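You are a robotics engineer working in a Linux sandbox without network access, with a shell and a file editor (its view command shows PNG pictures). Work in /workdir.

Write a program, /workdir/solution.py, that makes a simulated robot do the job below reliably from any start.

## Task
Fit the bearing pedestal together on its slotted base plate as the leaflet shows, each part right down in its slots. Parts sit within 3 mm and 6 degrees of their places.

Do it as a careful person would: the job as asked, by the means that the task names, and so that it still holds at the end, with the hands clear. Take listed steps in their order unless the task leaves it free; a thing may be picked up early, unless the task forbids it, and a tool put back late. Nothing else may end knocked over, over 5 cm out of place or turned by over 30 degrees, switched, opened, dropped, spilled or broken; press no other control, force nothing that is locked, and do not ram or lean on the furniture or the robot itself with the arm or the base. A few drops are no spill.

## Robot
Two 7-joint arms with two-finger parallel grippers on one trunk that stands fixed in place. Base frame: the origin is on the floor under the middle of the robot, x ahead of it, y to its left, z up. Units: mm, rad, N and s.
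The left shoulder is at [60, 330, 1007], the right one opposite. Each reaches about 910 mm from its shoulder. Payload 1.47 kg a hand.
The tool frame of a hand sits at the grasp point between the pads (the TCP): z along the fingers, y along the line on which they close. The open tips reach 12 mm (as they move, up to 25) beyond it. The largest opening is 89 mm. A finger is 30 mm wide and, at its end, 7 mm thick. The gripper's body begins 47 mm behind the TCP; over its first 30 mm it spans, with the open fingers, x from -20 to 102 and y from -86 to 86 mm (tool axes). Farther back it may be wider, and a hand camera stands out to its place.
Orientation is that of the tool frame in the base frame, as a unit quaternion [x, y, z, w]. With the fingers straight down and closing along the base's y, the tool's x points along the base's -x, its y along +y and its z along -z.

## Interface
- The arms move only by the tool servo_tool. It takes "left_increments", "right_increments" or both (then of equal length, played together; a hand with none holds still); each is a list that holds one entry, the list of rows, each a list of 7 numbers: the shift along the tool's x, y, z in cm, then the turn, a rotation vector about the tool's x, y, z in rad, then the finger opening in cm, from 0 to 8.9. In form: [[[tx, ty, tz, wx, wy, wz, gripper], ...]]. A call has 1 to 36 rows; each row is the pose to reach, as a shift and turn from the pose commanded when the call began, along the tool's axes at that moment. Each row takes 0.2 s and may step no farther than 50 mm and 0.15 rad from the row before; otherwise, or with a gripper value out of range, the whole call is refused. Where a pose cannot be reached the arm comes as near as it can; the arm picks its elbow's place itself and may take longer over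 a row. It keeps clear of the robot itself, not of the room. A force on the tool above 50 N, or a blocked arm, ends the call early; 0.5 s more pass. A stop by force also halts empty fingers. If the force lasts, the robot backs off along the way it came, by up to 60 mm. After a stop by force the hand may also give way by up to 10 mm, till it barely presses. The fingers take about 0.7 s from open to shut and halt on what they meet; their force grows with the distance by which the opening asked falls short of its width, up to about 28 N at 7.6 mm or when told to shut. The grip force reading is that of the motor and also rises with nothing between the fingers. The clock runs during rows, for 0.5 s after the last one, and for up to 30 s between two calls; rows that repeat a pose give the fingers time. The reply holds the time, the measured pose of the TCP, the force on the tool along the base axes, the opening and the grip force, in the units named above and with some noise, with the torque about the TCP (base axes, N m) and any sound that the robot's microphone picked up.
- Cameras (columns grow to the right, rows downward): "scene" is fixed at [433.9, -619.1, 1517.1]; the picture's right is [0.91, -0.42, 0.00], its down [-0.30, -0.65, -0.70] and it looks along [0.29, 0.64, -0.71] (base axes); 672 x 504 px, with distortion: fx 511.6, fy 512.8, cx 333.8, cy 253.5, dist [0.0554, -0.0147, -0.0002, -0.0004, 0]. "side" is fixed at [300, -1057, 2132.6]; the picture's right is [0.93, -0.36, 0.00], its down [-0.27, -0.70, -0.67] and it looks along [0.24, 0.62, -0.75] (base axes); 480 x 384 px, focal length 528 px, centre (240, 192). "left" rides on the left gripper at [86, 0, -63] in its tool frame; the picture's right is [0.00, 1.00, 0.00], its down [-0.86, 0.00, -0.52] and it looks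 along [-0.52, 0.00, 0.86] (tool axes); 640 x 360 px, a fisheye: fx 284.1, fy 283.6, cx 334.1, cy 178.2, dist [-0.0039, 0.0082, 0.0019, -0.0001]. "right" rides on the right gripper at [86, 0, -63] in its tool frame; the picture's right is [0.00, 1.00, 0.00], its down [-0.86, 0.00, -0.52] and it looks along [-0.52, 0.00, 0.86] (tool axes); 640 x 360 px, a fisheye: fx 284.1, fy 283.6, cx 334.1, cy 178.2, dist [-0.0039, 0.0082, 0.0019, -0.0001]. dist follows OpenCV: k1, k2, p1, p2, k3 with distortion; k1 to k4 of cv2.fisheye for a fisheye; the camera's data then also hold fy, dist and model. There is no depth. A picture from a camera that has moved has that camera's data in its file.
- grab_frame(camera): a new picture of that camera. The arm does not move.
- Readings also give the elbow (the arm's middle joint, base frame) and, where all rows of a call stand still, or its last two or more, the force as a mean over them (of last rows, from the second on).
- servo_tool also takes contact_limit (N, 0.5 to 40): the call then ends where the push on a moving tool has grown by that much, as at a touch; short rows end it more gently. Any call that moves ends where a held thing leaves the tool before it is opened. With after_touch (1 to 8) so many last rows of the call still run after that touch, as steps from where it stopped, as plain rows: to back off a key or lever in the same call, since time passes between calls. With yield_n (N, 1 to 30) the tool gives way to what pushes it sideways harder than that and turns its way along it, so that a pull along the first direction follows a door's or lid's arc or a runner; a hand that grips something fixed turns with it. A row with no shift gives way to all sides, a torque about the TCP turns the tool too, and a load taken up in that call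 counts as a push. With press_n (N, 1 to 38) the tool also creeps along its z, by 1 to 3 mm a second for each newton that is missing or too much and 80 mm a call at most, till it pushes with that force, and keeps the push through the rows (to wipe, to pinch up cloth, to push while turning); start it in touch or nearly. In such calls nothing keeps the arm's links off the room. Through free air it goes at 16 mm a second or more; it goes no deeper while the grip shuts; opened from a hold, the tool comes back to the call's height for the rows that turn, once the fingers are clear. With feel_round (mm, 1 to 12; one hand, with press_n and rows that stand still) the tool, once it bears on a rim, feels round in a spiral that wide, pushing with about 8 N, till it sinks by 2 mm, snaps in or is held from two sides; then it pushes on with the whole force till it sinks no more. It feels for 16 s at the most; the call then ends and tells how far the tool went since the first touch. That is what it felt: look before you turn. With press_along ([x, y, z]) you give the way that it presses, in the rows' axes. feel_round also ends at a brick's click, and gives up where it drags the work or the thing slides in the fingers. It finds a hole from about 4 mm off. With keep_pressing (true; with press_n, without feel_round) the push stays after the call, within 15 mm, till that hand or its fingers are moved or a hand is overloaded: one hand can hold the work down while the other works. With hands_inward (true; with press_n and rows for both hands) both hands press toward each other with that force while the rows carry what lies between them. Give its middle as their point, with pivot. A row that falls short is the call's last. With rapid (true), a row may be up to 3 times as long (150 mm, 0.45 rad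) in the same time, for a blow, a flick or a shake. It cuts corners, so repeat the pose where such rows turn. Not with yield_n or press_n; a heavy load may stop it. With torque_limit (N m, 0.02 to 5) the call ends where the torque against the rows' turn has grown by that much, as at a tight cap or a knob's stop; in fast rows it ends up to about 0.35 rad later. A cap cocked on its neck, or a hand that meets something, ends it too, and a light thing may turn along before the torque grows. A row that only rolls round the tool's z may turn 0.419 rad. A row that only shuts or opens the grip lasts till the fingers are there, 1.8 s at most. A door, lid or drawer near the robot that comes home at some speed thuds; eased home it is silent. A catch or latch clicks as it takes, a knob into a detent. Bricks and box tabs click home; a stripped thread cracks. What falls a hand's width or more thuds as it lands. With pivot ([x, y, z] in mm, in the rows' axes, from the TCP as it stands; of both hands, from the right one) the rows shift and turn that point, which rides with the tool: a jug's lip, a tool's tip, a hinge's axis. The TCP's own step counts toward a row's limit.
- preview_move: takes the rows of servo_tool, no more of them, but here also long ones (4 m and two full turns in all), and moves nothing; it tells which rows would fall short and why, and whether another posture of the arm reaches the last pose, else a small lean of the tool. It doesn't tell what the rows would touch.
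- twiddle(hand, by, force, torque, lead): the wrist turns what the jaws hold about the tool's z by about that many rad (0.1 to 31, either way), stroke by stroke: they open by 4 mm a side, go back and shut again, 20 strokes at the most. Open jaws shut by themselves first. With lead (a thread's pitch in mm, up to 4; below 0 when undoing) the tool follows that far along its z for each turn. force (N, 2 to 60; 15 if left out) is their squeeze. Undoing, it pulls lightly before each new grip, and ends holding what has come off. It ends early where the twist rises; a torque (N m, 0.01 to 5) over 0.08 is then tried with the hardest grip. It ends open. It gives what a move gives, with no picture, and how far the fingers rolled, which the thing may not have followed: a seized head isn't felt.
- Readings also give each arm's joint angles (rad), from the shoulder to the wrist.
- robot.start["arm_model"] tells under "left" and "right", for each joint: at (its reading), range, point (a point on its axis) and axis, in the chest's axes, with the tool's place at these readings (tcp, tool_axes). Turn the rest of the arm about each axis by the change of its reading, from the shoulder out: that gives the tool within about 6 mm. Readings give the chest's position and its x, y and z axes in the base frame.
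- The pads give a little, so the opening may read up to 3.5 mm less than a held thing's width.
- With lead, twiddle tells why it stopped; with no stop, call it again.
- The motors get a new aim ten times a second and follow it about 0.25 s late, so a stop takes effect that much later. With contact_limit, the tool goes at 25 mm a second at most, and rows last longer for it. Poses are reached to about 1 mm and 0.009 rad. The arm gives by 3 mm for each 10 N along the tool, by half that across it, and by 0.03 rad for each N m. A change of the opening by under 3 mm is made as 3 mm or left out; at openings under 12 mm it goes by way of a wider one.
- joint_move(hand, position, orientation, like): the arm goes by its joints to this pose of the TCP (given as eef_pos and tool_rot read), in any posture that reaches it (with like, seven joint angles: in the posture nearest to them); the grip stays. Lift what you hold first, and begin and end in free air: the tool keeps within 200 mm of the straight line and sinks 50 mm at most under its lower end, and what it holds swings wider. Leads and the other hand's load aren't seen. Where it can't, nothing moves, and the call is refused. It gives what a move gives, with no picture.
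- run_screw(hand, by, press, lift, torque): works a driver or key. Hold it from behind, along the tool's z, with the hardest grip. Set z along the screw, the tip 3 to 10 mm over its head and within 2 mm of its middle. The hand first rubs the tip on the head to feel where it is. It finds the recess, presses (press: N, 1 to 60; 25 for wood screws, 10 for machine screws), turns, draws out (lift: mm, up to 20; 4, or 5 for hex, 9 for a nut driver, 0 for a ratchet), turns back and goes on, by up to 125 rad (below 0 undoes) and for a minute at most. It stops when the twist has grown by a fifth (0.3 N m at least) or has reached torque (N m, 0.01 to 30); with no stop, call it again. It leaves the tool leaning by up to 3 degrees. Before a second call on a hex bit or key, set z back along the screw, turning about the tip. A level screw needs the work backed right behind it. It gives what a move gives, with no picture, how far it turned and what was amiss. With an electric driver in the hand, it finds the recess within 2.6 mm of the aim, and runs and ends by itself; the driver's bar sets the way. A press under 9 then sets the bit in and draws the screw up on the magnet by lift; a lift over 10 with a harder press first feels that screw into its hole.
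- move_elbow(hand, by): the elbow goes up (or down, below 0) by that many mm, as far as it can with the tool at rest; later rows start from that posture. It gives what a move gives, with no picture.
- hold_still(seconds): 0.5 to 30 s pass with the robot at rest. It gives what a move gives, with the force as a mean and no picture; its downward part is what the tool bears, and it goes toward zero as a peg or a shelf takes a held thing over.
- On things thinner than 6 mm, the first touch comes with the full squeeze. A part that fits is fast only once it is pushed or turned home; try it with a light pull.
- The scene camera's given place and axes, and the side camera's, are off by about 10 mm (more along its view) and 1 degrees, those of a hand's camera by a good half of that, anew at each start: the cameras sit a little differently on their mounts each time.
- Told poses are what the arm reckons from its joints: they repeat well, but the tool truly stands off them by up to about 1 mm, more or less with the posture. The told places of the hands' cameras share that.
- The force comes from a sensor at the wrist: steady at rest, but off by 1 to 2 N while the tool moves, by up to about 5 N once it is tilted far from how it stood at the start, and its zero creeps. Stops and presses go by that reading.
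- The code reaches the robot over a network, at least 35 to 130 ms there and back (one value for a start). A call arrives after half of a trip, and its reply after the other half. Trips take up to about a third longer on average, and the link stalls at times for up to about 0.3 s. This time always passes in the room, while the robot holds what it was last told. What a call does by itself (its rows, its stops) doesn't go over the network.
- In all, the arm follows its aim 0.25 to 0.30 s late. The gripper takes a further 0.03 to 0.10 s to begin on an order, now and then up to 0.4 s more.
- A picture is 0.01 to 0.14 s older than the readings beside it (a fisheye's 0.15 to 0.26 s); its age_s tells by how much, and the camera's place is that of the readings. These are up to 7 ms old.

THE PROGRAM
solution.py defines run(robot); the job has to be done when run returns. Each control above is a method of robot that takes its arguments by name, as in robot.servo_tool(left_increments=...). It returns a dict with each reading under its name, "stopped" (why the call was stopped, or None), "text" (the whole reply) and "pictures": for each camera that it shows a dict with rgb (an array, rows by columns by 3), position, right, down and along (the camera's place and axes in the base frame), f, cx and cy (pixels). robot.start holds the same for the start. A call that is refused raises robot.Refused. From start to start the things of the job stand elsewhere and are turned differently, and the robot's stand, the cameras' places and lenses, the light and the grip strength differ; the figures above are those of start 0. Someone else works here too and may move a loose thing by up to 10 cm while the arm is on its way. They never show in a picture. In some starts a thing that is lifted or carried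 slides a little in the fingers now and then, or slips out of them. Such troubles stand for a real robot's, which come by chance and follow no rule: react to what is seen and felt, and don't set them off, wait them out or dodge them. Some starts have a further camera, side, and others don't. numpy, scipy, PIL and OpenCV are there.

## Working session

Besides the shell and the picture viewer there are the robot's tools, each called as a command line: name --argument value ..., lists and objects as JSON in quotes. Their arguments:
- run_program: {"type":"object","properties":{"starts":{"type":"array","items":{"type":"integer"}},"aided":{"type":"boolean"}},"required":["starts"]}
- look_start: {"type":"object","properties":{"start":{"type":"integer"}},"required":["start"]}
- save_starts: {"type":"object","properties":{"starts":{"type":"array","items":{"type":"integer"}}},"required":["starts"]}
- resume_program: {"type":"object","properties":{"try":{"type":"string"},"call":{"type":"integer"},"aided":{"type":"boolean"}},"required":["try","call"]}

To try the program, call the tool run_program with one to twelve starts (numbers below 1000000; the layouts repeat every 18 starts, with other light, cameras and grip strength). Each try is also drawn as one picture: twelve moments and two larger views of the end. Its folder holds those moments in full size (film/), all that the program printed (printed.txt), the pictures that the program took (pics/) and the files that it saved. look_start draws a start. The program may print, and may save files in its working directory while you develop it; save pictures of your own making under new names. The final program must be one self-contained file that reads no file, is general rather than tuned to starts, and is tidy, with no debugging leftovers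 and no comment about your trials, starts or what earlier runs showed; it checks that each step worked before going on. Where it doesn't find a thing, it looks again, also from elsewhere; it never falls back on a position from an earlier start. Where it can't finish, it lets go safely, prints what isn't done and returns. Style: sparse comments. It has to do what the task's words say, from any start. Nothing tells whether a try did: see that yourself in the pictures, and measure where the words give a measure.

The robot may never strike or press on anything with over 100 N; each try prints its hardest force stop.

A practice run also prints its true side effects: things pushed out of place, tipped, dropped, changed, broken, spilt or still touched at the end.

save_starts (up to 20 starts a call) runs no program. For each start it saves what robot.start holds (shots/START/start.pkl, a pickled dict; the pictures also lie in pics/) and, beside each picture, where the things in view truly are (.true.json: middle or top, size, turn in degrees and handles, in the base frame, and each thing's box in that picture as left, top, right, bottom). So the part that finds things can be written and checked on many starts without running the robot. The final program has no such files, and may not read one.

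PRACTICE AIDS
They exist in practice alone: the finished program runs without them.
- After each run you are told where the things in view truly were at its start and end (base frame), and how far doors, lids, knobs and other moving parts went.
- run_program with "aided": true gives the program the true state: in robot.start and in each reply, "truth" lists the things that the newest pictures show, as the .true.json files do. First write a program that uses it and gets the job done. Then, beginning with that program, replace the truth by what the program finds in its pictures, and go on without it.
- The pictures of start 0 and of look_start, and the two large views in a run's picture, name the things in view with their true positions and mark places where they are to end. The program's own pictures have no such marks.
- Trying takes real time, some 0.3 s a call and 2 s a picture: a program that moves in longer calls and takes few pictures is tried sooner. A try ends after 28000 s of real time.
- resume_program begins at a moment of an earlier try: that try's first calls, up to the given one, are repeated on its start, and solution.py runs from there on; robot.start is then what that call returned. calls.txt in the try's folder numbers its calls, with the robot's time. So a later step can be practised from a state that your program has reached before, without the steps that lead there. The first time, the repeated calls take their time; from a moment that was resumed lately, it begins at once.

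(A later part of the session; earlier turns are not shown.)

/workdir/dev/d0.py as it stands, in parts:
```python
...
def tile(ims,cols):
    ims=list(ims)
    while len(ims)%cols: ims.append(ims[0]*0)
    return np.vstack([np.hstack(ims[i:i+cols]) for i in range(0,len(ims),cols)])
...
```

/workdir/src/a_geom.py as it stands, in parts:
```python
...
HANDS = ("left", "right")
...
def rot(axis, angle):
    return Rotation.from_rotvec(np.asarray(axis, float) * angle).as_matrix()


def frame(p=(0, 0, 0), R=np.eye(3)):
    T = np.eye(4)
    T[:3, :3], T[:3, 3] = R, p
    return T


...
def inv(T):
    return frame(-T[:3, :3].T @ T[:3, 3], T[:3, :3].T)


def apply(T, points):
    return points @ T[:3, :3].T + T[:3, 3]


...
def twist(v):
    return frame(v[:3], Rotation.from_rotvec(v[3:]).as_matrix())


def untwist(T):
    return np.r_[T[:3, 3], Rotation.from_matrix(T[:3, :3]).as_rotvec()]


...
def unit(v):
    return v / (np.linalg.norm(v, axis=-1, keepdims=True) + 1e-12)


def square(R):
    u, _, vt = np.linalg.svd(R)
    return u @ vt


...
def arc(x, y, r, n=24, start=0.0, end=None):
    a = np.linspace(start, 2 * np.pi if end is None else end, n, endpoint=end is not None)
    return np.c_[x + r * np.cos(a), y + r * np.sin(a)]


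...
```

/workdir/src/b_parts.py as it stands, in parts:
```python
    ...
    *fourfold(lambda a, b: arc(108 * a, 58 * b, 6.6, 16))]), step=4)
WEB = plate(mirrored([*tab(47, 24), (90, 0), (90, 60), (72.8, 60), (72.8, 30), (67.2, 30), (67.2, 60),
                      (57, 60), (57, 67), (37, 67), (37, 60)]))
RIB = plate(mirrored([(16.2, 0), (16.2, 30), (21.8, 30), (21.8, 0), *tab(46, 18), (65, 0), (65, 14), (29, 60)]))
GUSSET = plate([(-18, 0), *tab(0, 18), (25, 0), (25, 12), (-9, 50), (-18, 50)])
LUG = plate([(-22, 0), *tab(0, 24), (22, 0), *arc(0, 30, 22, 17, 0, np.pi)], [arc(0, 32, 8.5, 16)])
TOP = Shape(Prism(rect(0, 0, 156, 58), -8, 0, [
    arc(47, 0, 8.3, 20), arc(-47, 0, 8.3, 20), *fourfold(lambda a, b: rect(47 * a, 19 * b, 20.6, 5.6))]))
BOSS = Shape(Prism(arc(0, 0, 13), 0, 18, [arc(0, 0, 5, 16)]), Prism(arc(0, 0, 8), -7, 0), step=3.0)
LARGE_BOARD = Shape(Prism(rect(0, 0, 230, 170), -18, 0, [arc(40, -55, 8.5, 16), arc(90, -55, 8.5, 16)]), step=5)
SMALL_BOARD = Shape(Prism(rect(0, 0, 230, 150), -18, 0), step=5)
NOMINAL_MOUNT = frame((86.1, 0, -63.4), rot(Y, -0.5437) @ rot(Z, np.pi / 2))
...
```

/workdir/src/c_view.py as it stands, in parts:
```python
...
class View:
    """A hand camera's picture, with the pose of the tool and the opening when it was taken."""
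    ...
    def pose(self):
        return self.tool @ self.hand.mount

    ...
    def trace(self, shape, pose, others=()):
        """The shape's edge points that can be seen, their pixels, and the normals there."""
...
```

View /workdir/pics/o.png

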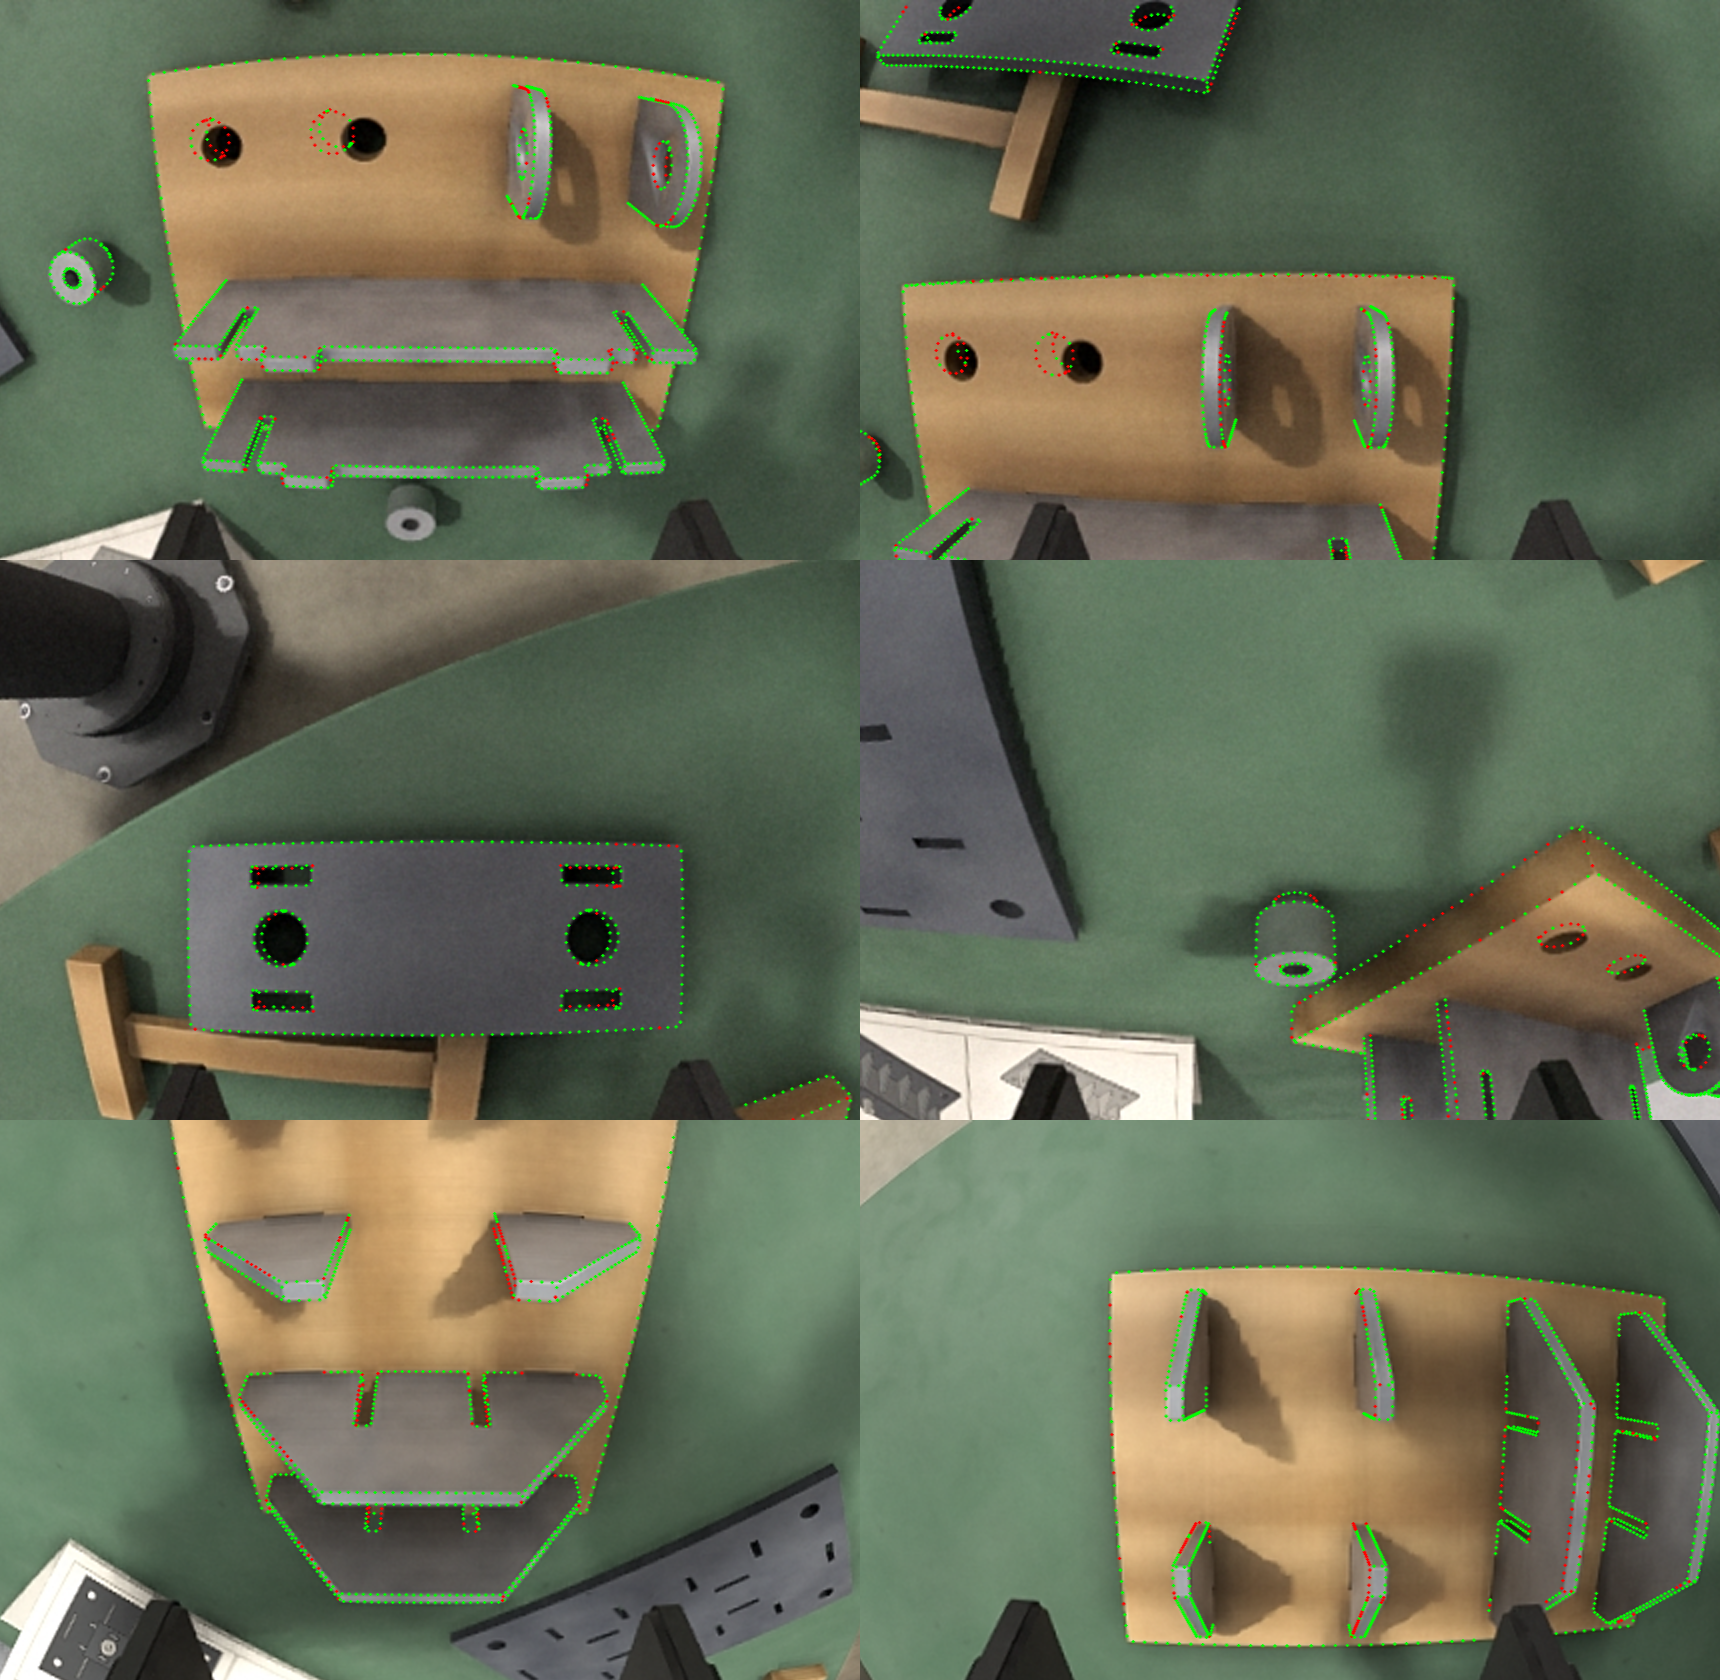

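```bash
cd /workdir; python3 - <<'E'
s=open('src/b_parts.py').read()
s=s.replace("(72.8, 60), (72.8, 30), (67.2, 30), (67.2, 60),","(72.9, 60), (72.9, 29.7), (67.1, 29.7), (67.1, 60),").replace("(57, 60), (57, 67), (37, 67), (37, 60)","(56, 60), (56, 67), (38, 67), (38, 60)")
s=s.replace("(16.2, 0), (16.2, 30), (21.8, 30), (21.8, 0)","(16.1, 0), (16.1, 30.3), (21.9, 30.3), (21.9, 0)").replace("(-9, 50)","(-8, 50)").replace("arc(0, 32, 8.5, 16)","arc(0, 31, 8.5, 16)").replace("20.6, 5.6","18.8, 5.8").replace("8.3, 20","8.4, 20")
s=s.replace("arc(40, -55, 8.5, 16), arc(90, -55, 8.5, 16)","arc(30, -52, 8.5, 16), arc(85, -52, 8.5, 16)")
open('src/b_parts.py','w').write(s)
E
cat > src/e_hand.py <<'E'


# ---------------------------------------------------------------- the arms

class Trouble(Exception):
    """A step did not work."""


def pointing(azimuth, lean=0.0):
    """Fingers down with the camera behind them as seen along the azimuth, then leaned that way."""
    return rot(Z, azimuth) @ rot(Y, -lean) @ np.diag([-1.0, 1.0, -1.0])


def viewpoint(target, distance, azimuth, elevation):
    R = pointing(azimuth, np.radians(58.85 - elevation))
    return frame(target - R @ apply(NOMINAL_MOUNT, distance * Z), R)


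class Chain:
    def __init__(self, start, name):
        model, origin, axes = start["arm_model"][name], np.array(start["chest position"]), np.array(start["chest axes"])
        self.at = np.array(model["at"])
        self.low, self.high = np.array(model["range"]).T
        self.points, self.axes = np.array(model["point"]) @ axes + origin, unit(np.array(model["axis"]) @ axes)
        self.tool = frame(np.array(model["tcp"]) @ axes + origin, square((np.array(model["tool_axes"]) @ axes).T))
        self.sense = np.sign(self.axes[0, 2])

    def forward(self, q):
        R, t = np.tile(np.eye(3), (len(q), 1, 1)), np.zeros((len(q), 3))
        points, axes = [], []
        for point, axis, angle in zip(self.points, self.axes, (q - self.at).T[..., None, None]):
            points.append(R @ point + t)
            axes.append(R @ axis)
            K = np.cross(np.eye(3), axis)
            R = R + np.sin(angle) * (R @ K) + (1 - np.cos(angle)) * (R @ (K @ K))
            t = points[-1] - R @ point
        T = np.tile(np.eye(4), (len(q), 1, 1))
        T[:, :3, :3], T[:, :3, 3] = R, t
        return T @ self.tool, np.stack(points, 1), np.stack(axes, 1)

    def refine(self, poses, q, rounds=25):
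        for _ in range(rounds):
            T, points, axes = self.forward(q)
            D = poses[:, :3, :3] @ T[:, :3, :3].transpose(0, 2, 1)
            turn = Rotation.from_quat(np.c_[D[:, 2, 1] - D[:, 1, 2], D[:, 0, 2] - D[:, 2, 0], D[:, 1, 0] - D[:, 0, 1],
                                            1.000001 + np.trace(D, axis1=1, axis2=2)]).as_rotvec()
            error = np.c_[(poses[:, :3, 3] - T[:, :3, 3]) / 300, turn]
            J = np.concatenate([np.cross(axes, T[:, None, :3, 3] - points) / 300, axes], 2)
            step = (J @ np.linalg.solve(J.transpose(0, 2, 1) @ J + 1e-3 * np.eye(6), error[..., None]))[..., 0]
            q = q + step / np.maximum(1, np.abs(step).max(1, keepdims=True) / 0.5)
            q[:, 6] = (q[:, 6] + np.pi) % (2 * np.pi) - np.pi
            q[:, 3] = np.maximum(q[:, 3], 0.6)
        return q, np.linalg.norm(error, axis=1) * 300

    def strain(self, q):
        room = np.minimum(q - self.low, self.high - q).min(1)
        cost = (0.5 * q[:, 2] ** 2 + 0.1 * q[:, 4] ** 2 + 8 * np.maximum(0, 1.1 - q[:, 3]) ** 2
                + 12 * np.maximum(0, 0.45 - room) ** 2 + 2 * np.maximum(0, 0.4 - q[:, 5]) ** 2)
        return np.where((room > 0.1) & (np.abs(q[:, 2]) < 1.3), cost, np.inf)

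    def solve(self, poses):
        """An elbow-up posture for each pose, and its strain: infinite where the pose is out of reach."""
        poses = np.reshape(poses, (-1, 4, 4))
        q, cost = np.zeros((len(poses), 7)), np.full(len(poses), np.inf)
        out = poses[:, :3, 3] - 247 * poses[:, :3, 2] - self.points[0]
        along = (unit(out) * poses[:, :3, 2]).sum(1)
        near = (np.linalg.norm(out, axis=1) * along) ** 2 + (
            np.linalg.norm(out, axis=1) * np.sqrt(1 - along ** 2) - 76) ** 2 < 650 ** 2
        bearing = np.arctan2(out[:, 1], out[:, 0])
        for swing in (0.0, 0.45, -0.45, 0.9, -0.9):
            todo = np.flatnonzero(near & (cost > 0.5 * swing ** 2 + 0.1))
            if len(todo):
                seeds = np.tile([0, 0.5, swing, 1.5, 0, 1.0, 0], (len(todo), 1))
                seeds[:, 0] = self.sense * bearing[todo] - 0.7 * swing
                seeds[:, 6] = np.arctan2(poses[todo, 1, 0], poses[todo, 0, 0]) - bearing[todo]
                seeds[:, 6] *= -self.sense
                found, error = self.refine(poses[todo], seeds)
                strain = np.where(error < 0.3, self.strain(found), np.inf)
                better = strain < cost[todo]
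                q[todo[better]], cost[todo[better]] = found[better], strain[better]
        return q, cost


class Hand:
    def __init__(self, job, name):
        self.job, self.name = job, name
        self.chain = Chain(job.robot.start, name)
        self.mount = NOMINAL_MOUNT
        self.aim, self.order = self.tool, 89.0
        self.load = None

    def read(self, key):
        return np.array(self.job.reply[f"{self.name}_{key}"], float)

    @property
    def tool(self):
        return frame(self.read("eef_pos"), Rotation.from_quat(self.read("tool_rot")).as_matrix())

    @property
    def opening(self):
        return float(self.read("grip_width"))

    @property
    def joints(self):
        return self.read("joint angles")

    def swing(self, pose, like):
        reply = self.job.call("joint_move", hand=self.name, position=pose[:3, 3].tolist(), like=like.tolist(),
                              orientation=Rotation.from_matrix(pose[:3, :3]).as_quat().tolist())
        self.aim = self.tool if reply["stopped"] else pose
        return reply["stopped"]

    def follow(self, poses, opening=None, **options):
        """One servo call through these poses; tells why it stopped early, if it did."""
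        self.order = self.order if opening is None else float(opening)
        rows = [[*(untwist(inv(self.aim) @ p) / [10, 10, 10, 1, 1, 1]).tolist(), self.order / 10] for p in poses]
        reply = self.job.call("servo_tool", **{f"{self.name}_increments": [rows]}, **options)
        self.aim = self.tool if reply["stopped"] or "press_n" in options else poses[-1]
        return reply["stopped"]

    def slide(self, pose, opening=None, step=30.0, **options):
        way = untwist(inv(self.aim) @ pose)
        count = int(np.clip(np.ceil(max(np.linalg.norm(way[:3]) / step, np.linalg.norm(way[3:]) / 0.12)), 1, 35))
        poses = [self.aim @ twist(way * (i + 1) / count) for i in range(count)]
        return self.follow(poses + poses[-1:], opening, **options)

    def grip(self, opening):
        self.follow([self.aim] * 4, opening)

    def look(self):
        picture = self.job.robot.grab_frame(camera=self.name)["pictures"][self.name]
        return View(picture, self.read("eef_pos"), self.opening, self)
E
cat > dev/surv.py <<'E'
import pickle
class Job:
    def __init__(s,robot):
        s.robot=robot; s.reply=robot.start; s.hands={h:Hand(s,h) for h in HANDS}
    def call(s,n,**k):
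        s.reply=getattr(s.robot,n)(**k); return s.reply
def run(robot):
    j=Job(robot); out=[]; truth={}
    for t in robot.start['truth']: truth[t['name'],tuple(t['centre'])]=t
    base=[t for t in truth.values() if t['name'].startswith('slotted')][0]
    def go(h,T):
        q,c=h.chain.solve(T)
        if not np.isfinite(c[0]): print('no ik',h.name,T[:3,3].round()); return False
        try: st=h.swing(T,q[0])
        except robot.Refused as e: print('refused',h.name,T[:3,3].round(),e); return False
        if st or np.abs(h.joints-q[0]).max()>.1: print(h.name,st,h.joints,q[0].round(2))
        return True
    def shot(h,tag):
        j.call('hold_still',seconds=.5)
        g=robot.grab_frame(camera=h.name); out.append((tag,h.name,g['pictures'][h.name],h.read('eef_pos'),h.opening,h.joints))
        for t in g['truth']: truth[t['name'],tuple(t['centre'])]=t
    park=lambda s:frame((380,s*520,1030),pointing(-s*.3))
    go(j.hands['right'],park(-1))
    for h,s in((j.hands['left'],1),(j.hands['right'],-1)):
        for tg,d,az,el in(((620,s*380),370,-s*25,72),((600,s*60),370,s*10,72),((600,s*250),340,180,80)):
            if go(h,viewpoint(np.array([*tg,750.]),d,np.radians(az),el)): shot(h,'over')
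        c=np.array(base['centre']); b=np.arctan2(c[1]-s*330,c[0]-60)
        for az in(-135,-45,45,135):
            C=np.array([viewpoint(c,d,b+np.radians(az+da),el) for el in(70,60,50,40) for d in(250,290) for da in(0,20,-20)])
            q,cost=h.chain.solve(C); cost=cost+np.arange(len(C))*.05
            if np.isfinite(cost.min()) and go(h,C[cost.argmin()]): shot(h,'cal')
        go(h,park(s))
    pickle.dump((out,list(truth.values())),open('views.pkl','wb'))
    print(len(out),'views')
E
cat src/a_geom.py src/b_parts.py src/c_view.py src/e_hand.py dev/surv.py > solution.py
python3 - <<'E'
exec(open('/workdir/solution.py').read())
import time
st=pickle.load(open('/workdir/shots/0/start.pkl','rb'))
for h,s in(('left',1),('right',-1)):
    c=Chain(st,h); P=np.array([frame((r*np.cos(a)+60,r*np.sin(a)+s*330,800),pointing(y)) for r in(400,600,700,715,725) for a in(-.5,0.3) for y in np.arange(12)*np.pi/6+a])
    t=time.time(); q,cost=c.solve(P); print(time.time()-t); print(cost.reshape(-1,12).round(1)); print(q[24:36].round(2))
E
```

```text
0.06087136268615723
[[inf 0.  0.  0.  0.  0.  0.  0.  0.  0.  0.  0. ]
 [inf 0.  0.  0.  0.  0.  0.  0.  0.  0.  0.  0. ]
 [1.1 0.  0.  0.  0.  0.  0.  0.  0.  0.  0.  0. ]
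 [1.1 0.  0.  0.  0.  0.  0.  0.  0.  0.  0.  0. ]
 [inf 0.2 0.2 0.2 0.2 0.2 0.2 0.2 0.2 0.2 0.2 0.2]
 [inf 0.2 0.2 0.2 0.2 0.2 0.2 0.2 0.2 0.2 0.2 0.2]
 [inf 1.1 1.1 1.1 1.1 1.1 1.1 1.1 1.1 1.1 1.1 1.1]
 [inf 1.1 1.1 1.1 1.1 1.1 1.1 1.1 1.1 1.1 1.1 1.1]
 [inf inf inf inf inf inf inf inf inf inf inf inf]
 [inf inf inf inf inf inf inf inf inf inf inf inf]]
[[ 0.07  0.71  0.53  1.64 -0.43  0.91 -2.88]
 [ 0.5   0.63  0.    1.66  0.    0.85 -2.62]
 [ 0.5   0.63  0.    1.66  0.    0.85 -2.09]
 [ 0.5   0.63  0.    1.66  0.    0.86 -1.57]
 [ 0.5   0.63  0.    1.66  0.    0.86 -1.05]
 [ 0.5   0.63  0.    1.66  0.    0.86 -0.52]
 [ 0.5   0.63  0.    1.66  0.    0.86  0.  ]
 [ 0.5   0.63  0.    1.66  0.    0.86  0.52]
 [ 0.5   0.63  0.    1.66  0.    0.86  1.05]
 [ 0.5   0.63  0.    1.66  0.    0.86  1.57]
 [ 0.5   0.63  0.    1.66  0.    0.86  2.09]
 [ 0.5   0.63  0.    1.66  0.    0.85  2.62]]
0.057135820388793945
[[inf 0.  0.  0.  0.  0.  0.  0.  0.  0.  0.  0. ]
 [inf 0.  0.  0.  0.  0.  0.  0.  0.  0.  0.  0. ]
 [1.1 0.  0.  0.  0.  0.  0.  0.  0.  0.  0.  0. ]
 [1.1 0.  0.  0.  0.  0.  0.  0.  0.  0.  0.  0. ]
 [inf 0.2 0.2 0.2 0.2 0.2 0.2 0.2 0.2 0.2 0.2 0.2]
 [inf 0.2 0.2 0.2 0.2 0.2 0.2 0.2 0.2 0.2 0.2 0.2]
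 [inf 1.1 1.1 1.1 1.1 1.1 1.1 1.1 1.1 1.1 1.1 1.1]
 [inf 1.1 1.1 1.1 1.1 1.1 1.1 1.1 1.1 1.1 1.1 1.1]
 [inf inf inf inf inf inf inf inf inf inf inf inf]
 [inf inf inf inf inf inf inf inf inf inf inf inf]]
[[-0.07  0.71 -0.53  1.64  0.43  0.91  2.88]
 [-0.5   0.63  0.    1.66  0.    0.85  2.62]
 [-0.5   0.63  0.    1.66  0.    0.85  2.09]
 [-0.5   0.63  0.    1.66  0.    0.85  1.57]
 [-0.5   0.63  0.    1.66  0.    0.85  1.05]
 [-0.5   0.63  0.    1.66  0.    0.85  0.52]
 [-0.5   0.63  0.    1.66  0.    0.85 -0.  ]
 [-0.5   0.63  0.    1.66  0.    0.85 -0.52]
 [-0.5   0.63  0.    1.66  0.    0.85 -1.05]
 [-0.5   0.63  0.    1.66  0.    0.86 -1.57]
 [-0.5   0.63  0.    1.66  0.    0.86 -2.09]
 [-0.5   0.63  0.    1.66  0.    0.86 -2.62]]
```

run_program --starts '[0,1,2,3,4,5,6,7,8]' --aided true

```text
start 0: the program ran to its end; ended at 81 s after 45 calls; force stops 0; side effects: none; picture: runs/007_start0/film.png
truly, at the start (base frame, mm): slotted base plate middle [665.0, 42.0, 744.0], turned 167.0 degrees; long web plate middle [803.0, 285.0, 788.0], turned -90.0 degrees; cross rib middle [702.0, -180.0, 784.0], turned -25.0 degrees; lifting lug middle [693.0, 365.0, 780.0], turned 0.0 degrees; round boss middle [864.0, 202.0, 752.0], turned 83.0 degrees; long web plate middle [753.0, 285.0, 788.0], turned -90.0 degrees; cross rib middle [680.0, -227.0, 784.0], turned -25.0 degrees; lifting lug middle [693.0, 315.0, 780.0], turned 0.0 degrees; round boss middle [696.0, 53.0, 760.0], turned 74.0 degrees; gusset middle [694.0, -300.0, 779.0], turned -25.0 degrees; gusset middle [668.0, -354.0, 779.0], turned -25.0 degrees; gusset middle [615.0, -263.0, 779.0], turned 155.0 degrees; gusset middle [590.0, -317.0, 779.0], turned 155.0 degrees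; top plate middle [594.0, 125.0, 757.0], turned -117.0 degrees; small parts board middle [663.0, -263.0, 749.0], turned -115.0 degrees
truly, at the end (base frame, mm): slotted base plate middle [665.0, 42.0, 744.0], turned 167.0 degrees; long web plate middle [803.0, 285.0, 788.0], turned -90.0 degrees; cross rib middle [702.0, -180.0, 784.0], turned -25.0 degrees; lifting lug middle [693.0, 365.0, 780.0], turned 0.0 degrees; round boss middle [864.0, 202.0, 752.0], turned 83.0 degrees; long web plate middle [753.0, 285.0, 788.0], turned -90.0 degrees; cross rib middle [680.0, -227.0, 784.0], turned -25.0 degrees; lifting lug middle [693.0, 315.0, 780.0], turned 0.0 degrees; round boss middle [696.0, 53.0, 760.0], turned 74.0 degrees; gusset middle [694.0, -300.0, 779.0], turned -25.0 degrees; gusset middle [668.0, -354.0, 779.0], turned -25.0 degrees; gusset middle [615.0, -263.0, 779.0], turned 155.0 degrees; gusset middle [590.0, -317.0, 779.0], turned 155.0 degrees; top plate middle [594.0, 125.0, 757.0], turned -117.0 degrees; plate rest middle [583.0, 255.0, 748.0], turned -86.0 degrees
left None [ 3.300e-01 -2.000e-03 -1.660e-01  2.093e+00 -9.600e-02  6.880e-01
  2.300e-01] [ 0.19  0.   -0.03  2.09 -0.09  0.69  0.22]
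right None [ 3.210e-01 -2.000e-03 -1.590e-01  2.091e+00 -9.100e-02  6.890e-01
  2.200e-01] [ 0.19 -0.   -0.03  2.09 -0.09  0.69  0.22]
14 views

start 1: the program ran to its end; ended at 81 s after 45 calls; force stops 0; side effects: none; picture: runs/007_start1/film.png
truly, at the start (base frame, mm): slotted base plate middle [596.0, 172.0, 744.0], turned -95.0 degrees; long web plate middle [716.0, 447.0, 788.0], turned -95.0 degrees; cross rib middle [689.0, -54.0, 784.0], turned -2.0 degrees; lifting lug middle [614.0, 537.0, 780.0], turned -5.0 degrees; round boss middle [745.0, 150.0, 752.0], turned 96.0 degrees; long web plate middle [666.0, 452.0, 788.0], turned -95.0 degrees; cross rib middle [687.0, -106.0, 784.0], turned -2.0 degrees; lifting lug middle [609.0, 487.0, 780.0], turned -5.0 degrees; round boss middle [627.0, 75.0, 760.0], turned 12.0 degrees; gusset middle [729.0, -167.0, 779.0], turned -2.0 degrees; gusset middle [727.0, -227.0, 779.0], turned -2.0 degrees; gusset middle [642.0, -165.0, 779.0], turned 178.0 degrees; gusset middle [641.0, -225.0, 779.0], turned 178.0 degrees; top plate middle [566.0, 278.0, 757.0], turned 90.0 degrees; plate rest middle [490.0, 415.0, 748.0], turned -90.0 degrees; large parts board middle [658.0, 453.0, 749.0], turned -95.0 degrees
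truly, at the end (base frame, mm): slotted base plate middle [596.0, 172.0, 744.0], turned -95.0 degrees; long web plate middle [716.0, 447.0, 788.0], turned -95.0 degrees; cross rib middle [689.0, -54.0, 784.0], turned -2.0 degrees; lifting lug middle [614.0, 537.0, 780.0], turned -5.0 degrees; round boss middle [745.0, 150.0, 752.0], turned 96.0 degrees; long web plate middle [666.0, 452.0, 788.0], turned -95.0 degrees; cross rib middle [687.0, -106.0, 784.0], turned -2.0 degrees; lifting lug middle [609.0, 487.0, 780.0], turned -5.0 degrees; round boss middle [627.0, 75.0, 760.0], turned 12.0 degrees; gusset middle [729.0, -167.0, 779.0], turned -2.0 degrees; gusset middle [727.0, -227.0, 779.0], turned -2.0 degrees; gusset middle [642.0, -165.0, 779.0], turned 178.0 degrees; gusset middle [641.0, -225.0, 779.0], turned 178.0 degrees; top plate middle [566.0, 278.0, 757.0], turned 90.0 degrees; plate rest middle [490.0, 415.0, 748.0], turned -90.0 degrees; large parts board middle [658.0, 453.0, 749.0], turned -95.0 degrees
left None [ 0.311  0.    -0.148  2.089 -0.091  0.689  0.22 ] [ 0.19  0.   -0.03  2.09 -0.09  0.69  0.22]
14 views

start 2: the program ran to its end; ended at 87 s after 45 calls; force stops 0; side effects: none; picture: runs/007_start2/film.png
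truly, at the start (base frame, mm): slotted base plate middle [667.0, 17.0, 744.0], turned -20.0 degrees; long web plate middle [765.0, 330.0, 788.0], turned -89.0 degrees; cross rib middle [538.0, -155.0, 784.0], turned 10.0 degrees; lifting lug middle [653.0, 408.0, 780.0], turned 1.0 degrees; round boss middle [448.0, 160.0, 752.0], turned -19.0 degrees; long web plate middle [715.0, 329.0, 788.0], turned -89.0 degrees; cross rib middle [546.0, -206.0, 784.0], turned 10.0 degrees; lifting lug middle [654.0, 358.0, 780.0], turned 1.0 degrees; round boss middle [585.0, -14.0, 760.0], turned -170.0 degrees; gusset middle [599.0, -258.0, 779.0], turned 10.0 degrees; gusset middle [609.0, -317.0, 779.0], turned 10.0 degrees; gusset middle [514.0, -272.0, 779.0], turned -170.0 degrees; gusset middle [523.0, -332.0, 779.0], turned -170.0 degrees; top plate middle [612.0, 145.0, 757.0], turned -88.0 degrees; small parts board middle [553.0, -246.0, 749.0], turned -80.0 degrees; plate rest middle [540.0, 315.0, 748.0], turned -90.0 degrees
truly, at the end (base frame, mm): slotted base plate middle [667.0, 17.0, 744.0], turned -20.0 degrees; long web plate middle [765.0, 330.0, 788.0], turned -89.0 degrees; cross rib middle [538.0, -155.0, 784.0], turned 10.0 degrees; lifting lug middle [653.0, 408.0, 780.0], turned 1.0 degrees; round boss middle [448.0, 160.0, 752.0], turned -19.0 degrees; long web plate middle [715.0, 329.0, 788.0], turned -89.0 degrees; cross rib middle [546.0, -206.0, 784.0], turned 10.0 degrees; lifting lug middle [654.0, 358.0, 780.0], turned 1.0 degrees; round boss middle [585.0, -14.0, 760.0], turned -170.0 degrees; gusset middle [599.0, -258.0, 779.0], turned 10.0 degrees; gusset middle [609.0, -317.0, 779.0], turned 10.0 degrees; gusset middle [514.0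, -272.0, 779.0], turned -170.0 degrees; gusset middle [523.0, -332.0, 779.0], turned -170.0 degrees; top plate middle [612.0, 145.0, 757.0], turned -88.0 degrees; plate rest middle [540.0, 315.0, 748.0], turned -90.0 degrees; small parts board middle [553.0, -246.0, 749.0], turned -80.0 degrees
14 views

start 3: the program ran to its end; ended at 84 s after 45 calls; force stops 0; side effects: none; picture: runs/007_start3/film.png
truly, at the start (base frame, mm): slotted base plate middle [564.0, 142.0, 744.0], turned -98.0 degrees; long web plate middle [770.0, 449.0, 788.0], turned -80.0 degrees; cross rib middle [666.0, -95.0, 784.0], turned -1.0 degrees; lifting lug middle [649.0, 509.0, 780.0], turned 10.0 degrees; round boss middle [745.0, 102.0, 752.0], turned 23.0 degrees; long web plate middle [721.0, 440.0, 788.0], turned -80.0 degrees; cross rib middle [665.0, -147.0, 784.0], turned -1.0 degrees; lifting lug middle [657.0, 460.0, 780.0], turned 10.0 degrees; round boss middle [540.0, 205.0, 760.0], turned -36.0 degrees; gusset middle [708.0, -207.0, 779.0], turned -1.0 degrees; gusset middle [707.0, -267.0, 779.0], turned -1.0 degrees; gusset middle [621.0, -206.0, 779.0], turned 179.0 degrees; gusset middle [620.0, -266.0, 779.0], turned 179.0 degrees; top plate middle [463.0, 354.0, 755.0], turned 124.0 degrees; plate rest middle [510.0, 442.0, 748.0], turned -100.0 degrees
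truly, at the end (base frame, mm): slotted base plate middle [564.0, 142.0, 744.0], turned -98.0 degrees; long web plate middle [770.0, 449.0, 788.0], turned -80.0 degrees; cross rib middle [666.0, -95.0, 784.0], turned -1.0 degrees; lifting lug middle [649.0, 509.0, 780.0], turned 10.0 degrees; round boss middle [745.0, 102.0, 752.0], turned 23.0 degrees; long web plate middle [721.0, 440.0, 788.0], turned -80.0 degrees; cross rib middle [665.0, -147.0, 784.0], turned -1.0 degrees; lifting lug middle [657.0, 460.0, 780.0], turned 10.0 degrees; round boss middle [540.0, 205.0, 760.0], turned -36.0 degrees; gusset middle [708.0, -207.0, 779.0], turned -1.0 degrees; gusset middle [707.0, -267.0, 779.0], turned -1.0 degrees; gusset middle [621.0, -206.0, 779.0], turned 179.0 degrees; gusset middle [620.0, -266.0, 779.0], turned 179.0 degrees; top plate middle [463.0, 354.0, 755.0], turned 124.0 degrees; plate rest middle [510.0, 442.0, 748.0], turned -100.0 degrees; large parts board middle [713.0, 439.0, 749.0], turned -80.0 degrees
14 views

start 4: the program ran to its end; ended at 86 s after 45 calls; force stops 0; side effects: none; picture: runs/007_start4/film.png
truly, at the start (base frame, mm): slotted base plate middle [664.0, 29.0, 744.0], turned -91.0 degrees; long web plate middle [781.0, 367.0, 788.0], turned -103.0 degrees; cross rib middle [610.0, -187.0, 784.0], turned -2.0 degrees; lifting lug middle [693.0, 471.0, 780.0], turned -13.0 degrees; round boss middle [738.0, 52.0, 760.0], turned 30.0 degrees; long web plate middle [732.0, 379.0, 788.0], turned -103.0 degrees; cross rib middle [608.0, -239.0, 784.0], turned -2.0 degrees; lifting lug middle [681.0, 422.0, 780.0], turned -13.0 degrees; round boss middle [474.0, 373.0, 752.0], turned 70.0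 degrees; gusset middle [649.0, -301.0, 779.0], turned -2.0 degrees; gusset middle [646.0, -361.0, 779.0], turned -2.0 degrees; gusset middle [562.0, -297.0, 779.0], turned 178.0 degrees; gusset middle [559.0, -357.0, 779.0], turned 178.0 degrees; top plate middle [519.0, 264.0, 756.0], turned 177.0 degrees; plate rest middle [546.0, 292.0, 748.0], turned -92.0 degrees; small parts board middle [606.0, -279.0, 749.0], turned -92.0 degrees
truly, at the end (base frame, mm): slotted base plate middle [664.0, 29.0, 744.0], turned -91.0 degrees; long web plate middle [781.0, 367.0, 788.0], turned -103.0 degrees; cross rib middle [610.0, -187.0, 784.0], turned -2.0 degrees; lifting lug middle [693.0, 471.0, 780.0], turned -13.0 degrees; round boss middle [738.0, 52.0, 760.0], turned 30.0 degrees; long web plate middle [732.0, 379.0, 788.0], turned -103.0 degrees; cross rib middle [608.0, -239.0, 784.0], turned -2.0 degrees; lifting lug middle [681.0, 422.0, 780.0], turned -13.0 degrees; round boss middle [474.0, 373.0, 752.0], turned 70.0 degrees; gusset middle [649.0, -301.0, 779.0], turned -2.0 degrees; gusset middle [646.0, -361.0, 779.0], turned -2.0 degrees; gusset middle [562.0, -297.0, 779.0], turned 178.0 degrees; gusset middle [559.0, -357.0, 779.0], turned 178.0 degrees; top plate middle [519.0, 264.0, 756.0], turned 177.0 degrees; plate rest middle [546.0, 292.0, 748.0], turned -92.0 degrees; small parts board middle [606.0, -279.0, 749.0], turned -92.0 degrees
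14 views

start 5: the program ran to its end; ended at 83 s after 45 calls; force stops 0; side effects: none; picture: runs/007_start5/film.png
truly, at the start (base frame, mm): slotted base plate middle [605.0, -59.0, 744.0], turned 174.0 degrees; long web plate middle [747.0, 256.0, 788.0], turned -90.0 degrees; cross rib middle [593.0, -265.0, 784.0], turned 21.0 degrees; lifting lug middle [638.0, 337.0, 780.0], turned 0.0 degrees; round boss middle [806.0, -34.0, 752.0], turned 4.0 degrees; long web plate middle [697.0, 256.0, 788.0], turned -90.0 degrees; cross rib middle [612.0, -314.0, 784.0], turned 21.0 degrees; lifting lug middle [638.0, 287.0, 780.0], turned 0.0 degrees; round boss middle [536.0, 336.0, 752.0], turned -168.0 degrees; gusset middle [674.0, -354.0, 779.0], turned 21.0 degrees; gusset middle [696.0, -409.0, 779.0], turned 21.0 degrees; gusset middle [593.0, -385.0, 779.0], turned -159.0 degrees; gusset middle [615.0, -441.0, 779.0], turned -159.0 degrees; top plate middle [520.0, 41.0, 751.0], turned -125.0 degrees; small parts board middle [626.0, -351.0, 749.0], turned -69.0 degrees; plate rest middle [522.0, 247.0, 748.0], turned -102.0 degrees
truly, at the end (base frame, mm): slotted base plate middle [605.0, -59.0, 744.0], turned 174.0 degrees; long web plate middle [747.0, 256.0, 788.0], turned -90.0 degrees; cross rib middle [593.0, -265.0, 784.0], turned 21.0 degrees; lifting lug middle [638.0, 337.0, 780.0], turned 0.0 degrees; round boss middle [806.0, -34.0, 752.0], turned 4.0 degrees; long web plate middle [697.0, 256.0, 788.0], turned -90.0 degrees; cross rib middle [612.0, -314.0, 784.0], turned 21.0 degrees; lifting lug middle [638.0, 287.0, 780.0], turned 0.0 degrees; round boss middle [536.0, 336.0, 752.0], turned -168.0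 degrees; gusset middle [674.0, -354.0, 779.0], turned 21.0 degrees; gusset middle [696.0, -409.0, 779.0], turned 21.0 degrees; gusset middle [593.0, -385.0, 779.0], turned -159.0 degrees; gusset middle [615.0, -441.0, 779.0], turned -159.0 degrees; top plate middle [520.0, 41.0, 751.0], turned -125.0 degrees; small parts board middle [626.0, -351.0, 749.0], turned -69.0 degrees; plate rest middle [522.0, 247.0, 748.0], turned -102.0 degrees
left None [ 3.160e-01  2.000e-03 -1.520e-01  2.086e+00 -9.300e-02  6.930e-01
  2.230e-01] [ 0.19  0.   -0.03  2.09 -0.09  0.69  0.22]
14 views

start 6: the program ran to its end; ended at 84 s after 45 calls; force stops 0; side effects: none; picture: runs/007_start6/film.png
truly, at the start (base frame, mm): slotted base plate middle [604.0, -31.0, 744.0], turned -14.0 degrees; long web plate middle [726.0, 242.0, 788.0], turned -99.0 degrees; cross rib middle [580.0, -246.0, 784.0], turned 29.0 degrees; lifting lug middle [630.0, 338.0, 780.0], turned -9.0 degrees; round boss middle [766.0, 39.0, 752.0], turned 13.0 degrees; long web plate middle [677.0, 250.0, 788.0], turned -99.0 degrees; cross rib middle [606.0, -291.0, 784.0], turned 29.0 degrees; lifting lug middle [622.0, 289.0, 780.0], turned -9.0 degrees; round boss middle [668.0, -31.0, 760.0], turned 42.0 degrees; gusset middle [673.0, -322.0, 779.0], turned 29.0 degrees; gusset middle [703.0, -375.0, 779.0], turned 29.0 degrees; gusset middle [597.0, -365.0, 779.0], turned -151.0 degrees; gusset middle [627.0, -417.0, 779.0], turned -151.0 degrees; top plate middle [577.0, 96.0, 758.0], turned 55.0 degrees; plate rest middle [490.0, 215.0, 748.0], turned -90.0 degrees; small parts board middle [625.0, -326.0, 749.0], turned -61.0 degrees
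truly, at the end (base frame, mm): slotted base plate middle [604.0, -31.0, 744.0], turned -14.0 degrees; long web plate middle [726.0, 242.0, 788.0], turned -99.0 degrees; cross rib middle [580.0, -246.0, 784.0], turned 29.0 degrees; lifting lug middle [630.0, 338.0, 780.0], turned -9.0 degrees; round boss middle [766.0, 39.0, 752.0], turned 13.0 degrees; long web plate middle [677.0, 250.0, 788.0], turned -99.0 degrees; cross rib middle [606.0, -291.0, 784.0], turned 29.0 degrees; lifting lug middle [622.0, 289.0, 780.0], turned -9.0 degrees; round boss middle [668.0, -31.0, 760.0], turned 42.0 degrees; gusset middle [673.0, -322.0, 779.0], turned 29.0 degrees; gusset middle [703.0, -375.0, 779.0], turned 29.0 degrees; gusset middle [597.0, -365.0, 779.0], turned -151.0 degrees; gusset middle [627.0, -417.0, 779.0], turned -151.0 degrees; top plate middle [577.0, 96.0, 758.0], turned 55.0 degrees; small parts board middle [625.0, -326.0, 749.0], turned -61.0 degrees; plate rest middle [490.0, 215.0, 748.0], turned -90.0 degrees
14 views

start 7: the program ran to its end; ended at 88 s after 45 calls; force stops 0; side effects: none; picture: runs/007_start7/film.png
truly, at the start (base frame, mm): slotted base plate middle [601.0, 41.0, 744.0], turned -173.0 degrees; long web plate middle [721.0, 361.0, 788.0], turned -107.0 degrees; cross rib middle [656.0, -104.0, 784.0], turned -7.0 degrees; lifting lug middle [640.0, 470.0, 780.0], turned -17.0 degrees; round boss middle [578.0, 206.0, 752.0], turned -18.0 degrees; long web plate middle [673.0, 376.0, 788.0], turned -107.0 degrees; cross rib middle [649.0, -155.0, 784.0], turned -7.0 degrees; lifting lug middle [625.0, 422.0, 780.0], turned -17.0 degrees; round boss middle [657.0, 177.0, 752.0], turned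 -171.0 degrees; gusset middle [685.0, -220.0, 779.0], turned -7.0 degrees; gusset middle [678.0, -280.0, 779.0], turned -7.0 degrees; gusset middle [599.0, -210.0, 779.0], turned 173.0 degrees; gusset middle [592.0, -269.0, 779.0], turned 173.0 degrees; top plate middle [438.0, 199.0, 744.0], turned -69.0 degrees; plate rest middle [490.0, 365.0, 748.0], turned -90.0 degrees; small parts board middle [645.0, -195.0, 749.0], turned -97.0 degrees
truly, at the end (base frame, mm): slotted base plate middle [601.0, 41.0, 744.0], turned -173.0 degrees; long web plate middle [721.0, 361.0, 788.0], turned -107.0 degrees; cross rib middle [656.0, -104.0, 784.0], turned -7.0 degrees; lifting lug middle [640.0, 470.0, 780.0], turned -17.0 degrees; round boss middle [578.0, 206.0, 752.0], turned -18.0 degrees; long web plate middle [673.0, 376.0, 788.0], turned -107.0 degrees; cross rib middle [649.0, -155.0, 784.0], turned -7.0 degrees; lifting lug middle [625.0, 422.0, 780.0], turned -17.0 degrees; round boss middle [657.0, 177.0, 752.0], turned -171.0 degrees; gusset middle [685.0, -220.0, 779.0], turned -7.0 degrees; gusset middle [678.0, -280.0, 779.0], turned -7.0 degrees; gusset middle [599.0, -210.0, 779.0], turned 173.0 degrees; gusset middle [592.0, -269.0, 779.0], turned 173.0 degrees; top plate middle [438.0, 199.0, 744.0], turned -69.0 degrees; plate rest middle [490.0, 365.0, 748.0], turned -90.0 degrees; large parts board middle [666.0, 378.0, 749.0], turned -107.0 degrees
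14 views

start 8: the program ran to its end; ended at 85 s after 45 calls; force stops 0; side effects: none; picture: runs/007_start8/film.png
truly, at the start (base frame, mm): slotted base plate middle [581.0, 65.0, 744.0], turned 176.0 degrees; long web plate middle [734.0, 367.0, 788.0], turned -87.0 degrees; cross rib middle [668.0, -80.0, 784.0], turned 6.0 degrees; lifting lug middle [621.0, 443.0, 780.0], turned 3.0 degrees; round boss middle [647.0, 193.0, 752.0], turned -31.0 degrees; long web plate middle [684.0, 365.0, 788.0], turned -87.0 degrees; cross rib middle [673.0, -132.0, 784.0], turned 6.0 degrees; lifting lug middle [623.0, 393.0, 780.0], turned 3.0 degrees; round boss middle [497.0, 473.0, 752.0], turned -149.0 degrees; gusset middle [723.0, -187.0, 779.0], turned 6.0 degrees; gusset middle [729.0, -247.0, 779.0], turned 6.0 degrees; gusset middle [636.0, -196.0, 779.0], turned -174.0 degrees; gusset middle [642.0, -255.0, 779.0], turned -174.0 degrees; top plate middle [420.0, 252.0, 760.0], turned -28.0 degrees; plate rest middle [455.0, 307.0, 748.0], turned -100.0 degrees; small parts board middle [677.0, -171.0, 749.0], turned -84.0 degrees
truly, at the end (base frame, mm): slotted base plate middle [581.0, 65.0, 744.0], turned 176.0 degrees; long web plate middle [734.0, 367.0, 788.0], turned -87.0 degrees; cross rib middle [668.0, -80.0, 784.0], turned 6.0 degrees; lifting lug middle [621.0, 443.0, 780.0], turned 3.0 degrees; round boss middle [647.0, 193.0, 752.0], turned -31.0 degrees; long web plate middle [684.0, 365.0, 788.0], turned -87.0 degrees; cross rib middle [673.0, -132.0, 784.0], turned 6.0 degrees; lifting lug middle [623.0, 393.0, 780.0], turned 3.0 degrees; round boss middle [497.0, 473.0, 752.0], turned -149.0 degrees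; gusset middle [723.0, -187.0, 779.0], turned 6.0 degrees; gusset middle [729.0, -247.0, 779.0], turned 6.0 degrees; gusset middle [636.0, -196.0, 779.0], turned -174.0 degrees; gusset middle [642.0, -255.0, 779.0], turned -174.0 degrees; top plate middle [420.0, 252.0, 760.0], turned -28.0 degrees; plate rest middle [455.0, 307.0, 748.0], turned -100.0 degrees; large parts board middle [676.0, 365.0, 749.0], turned -87.0 degrees
right None [ 0.305  0.    -0.143  2.087 -0.089  0.693  0.218] [ 0.19  0.   -0.03  2.09 -0.09  0.69  0.22]
14 views
```

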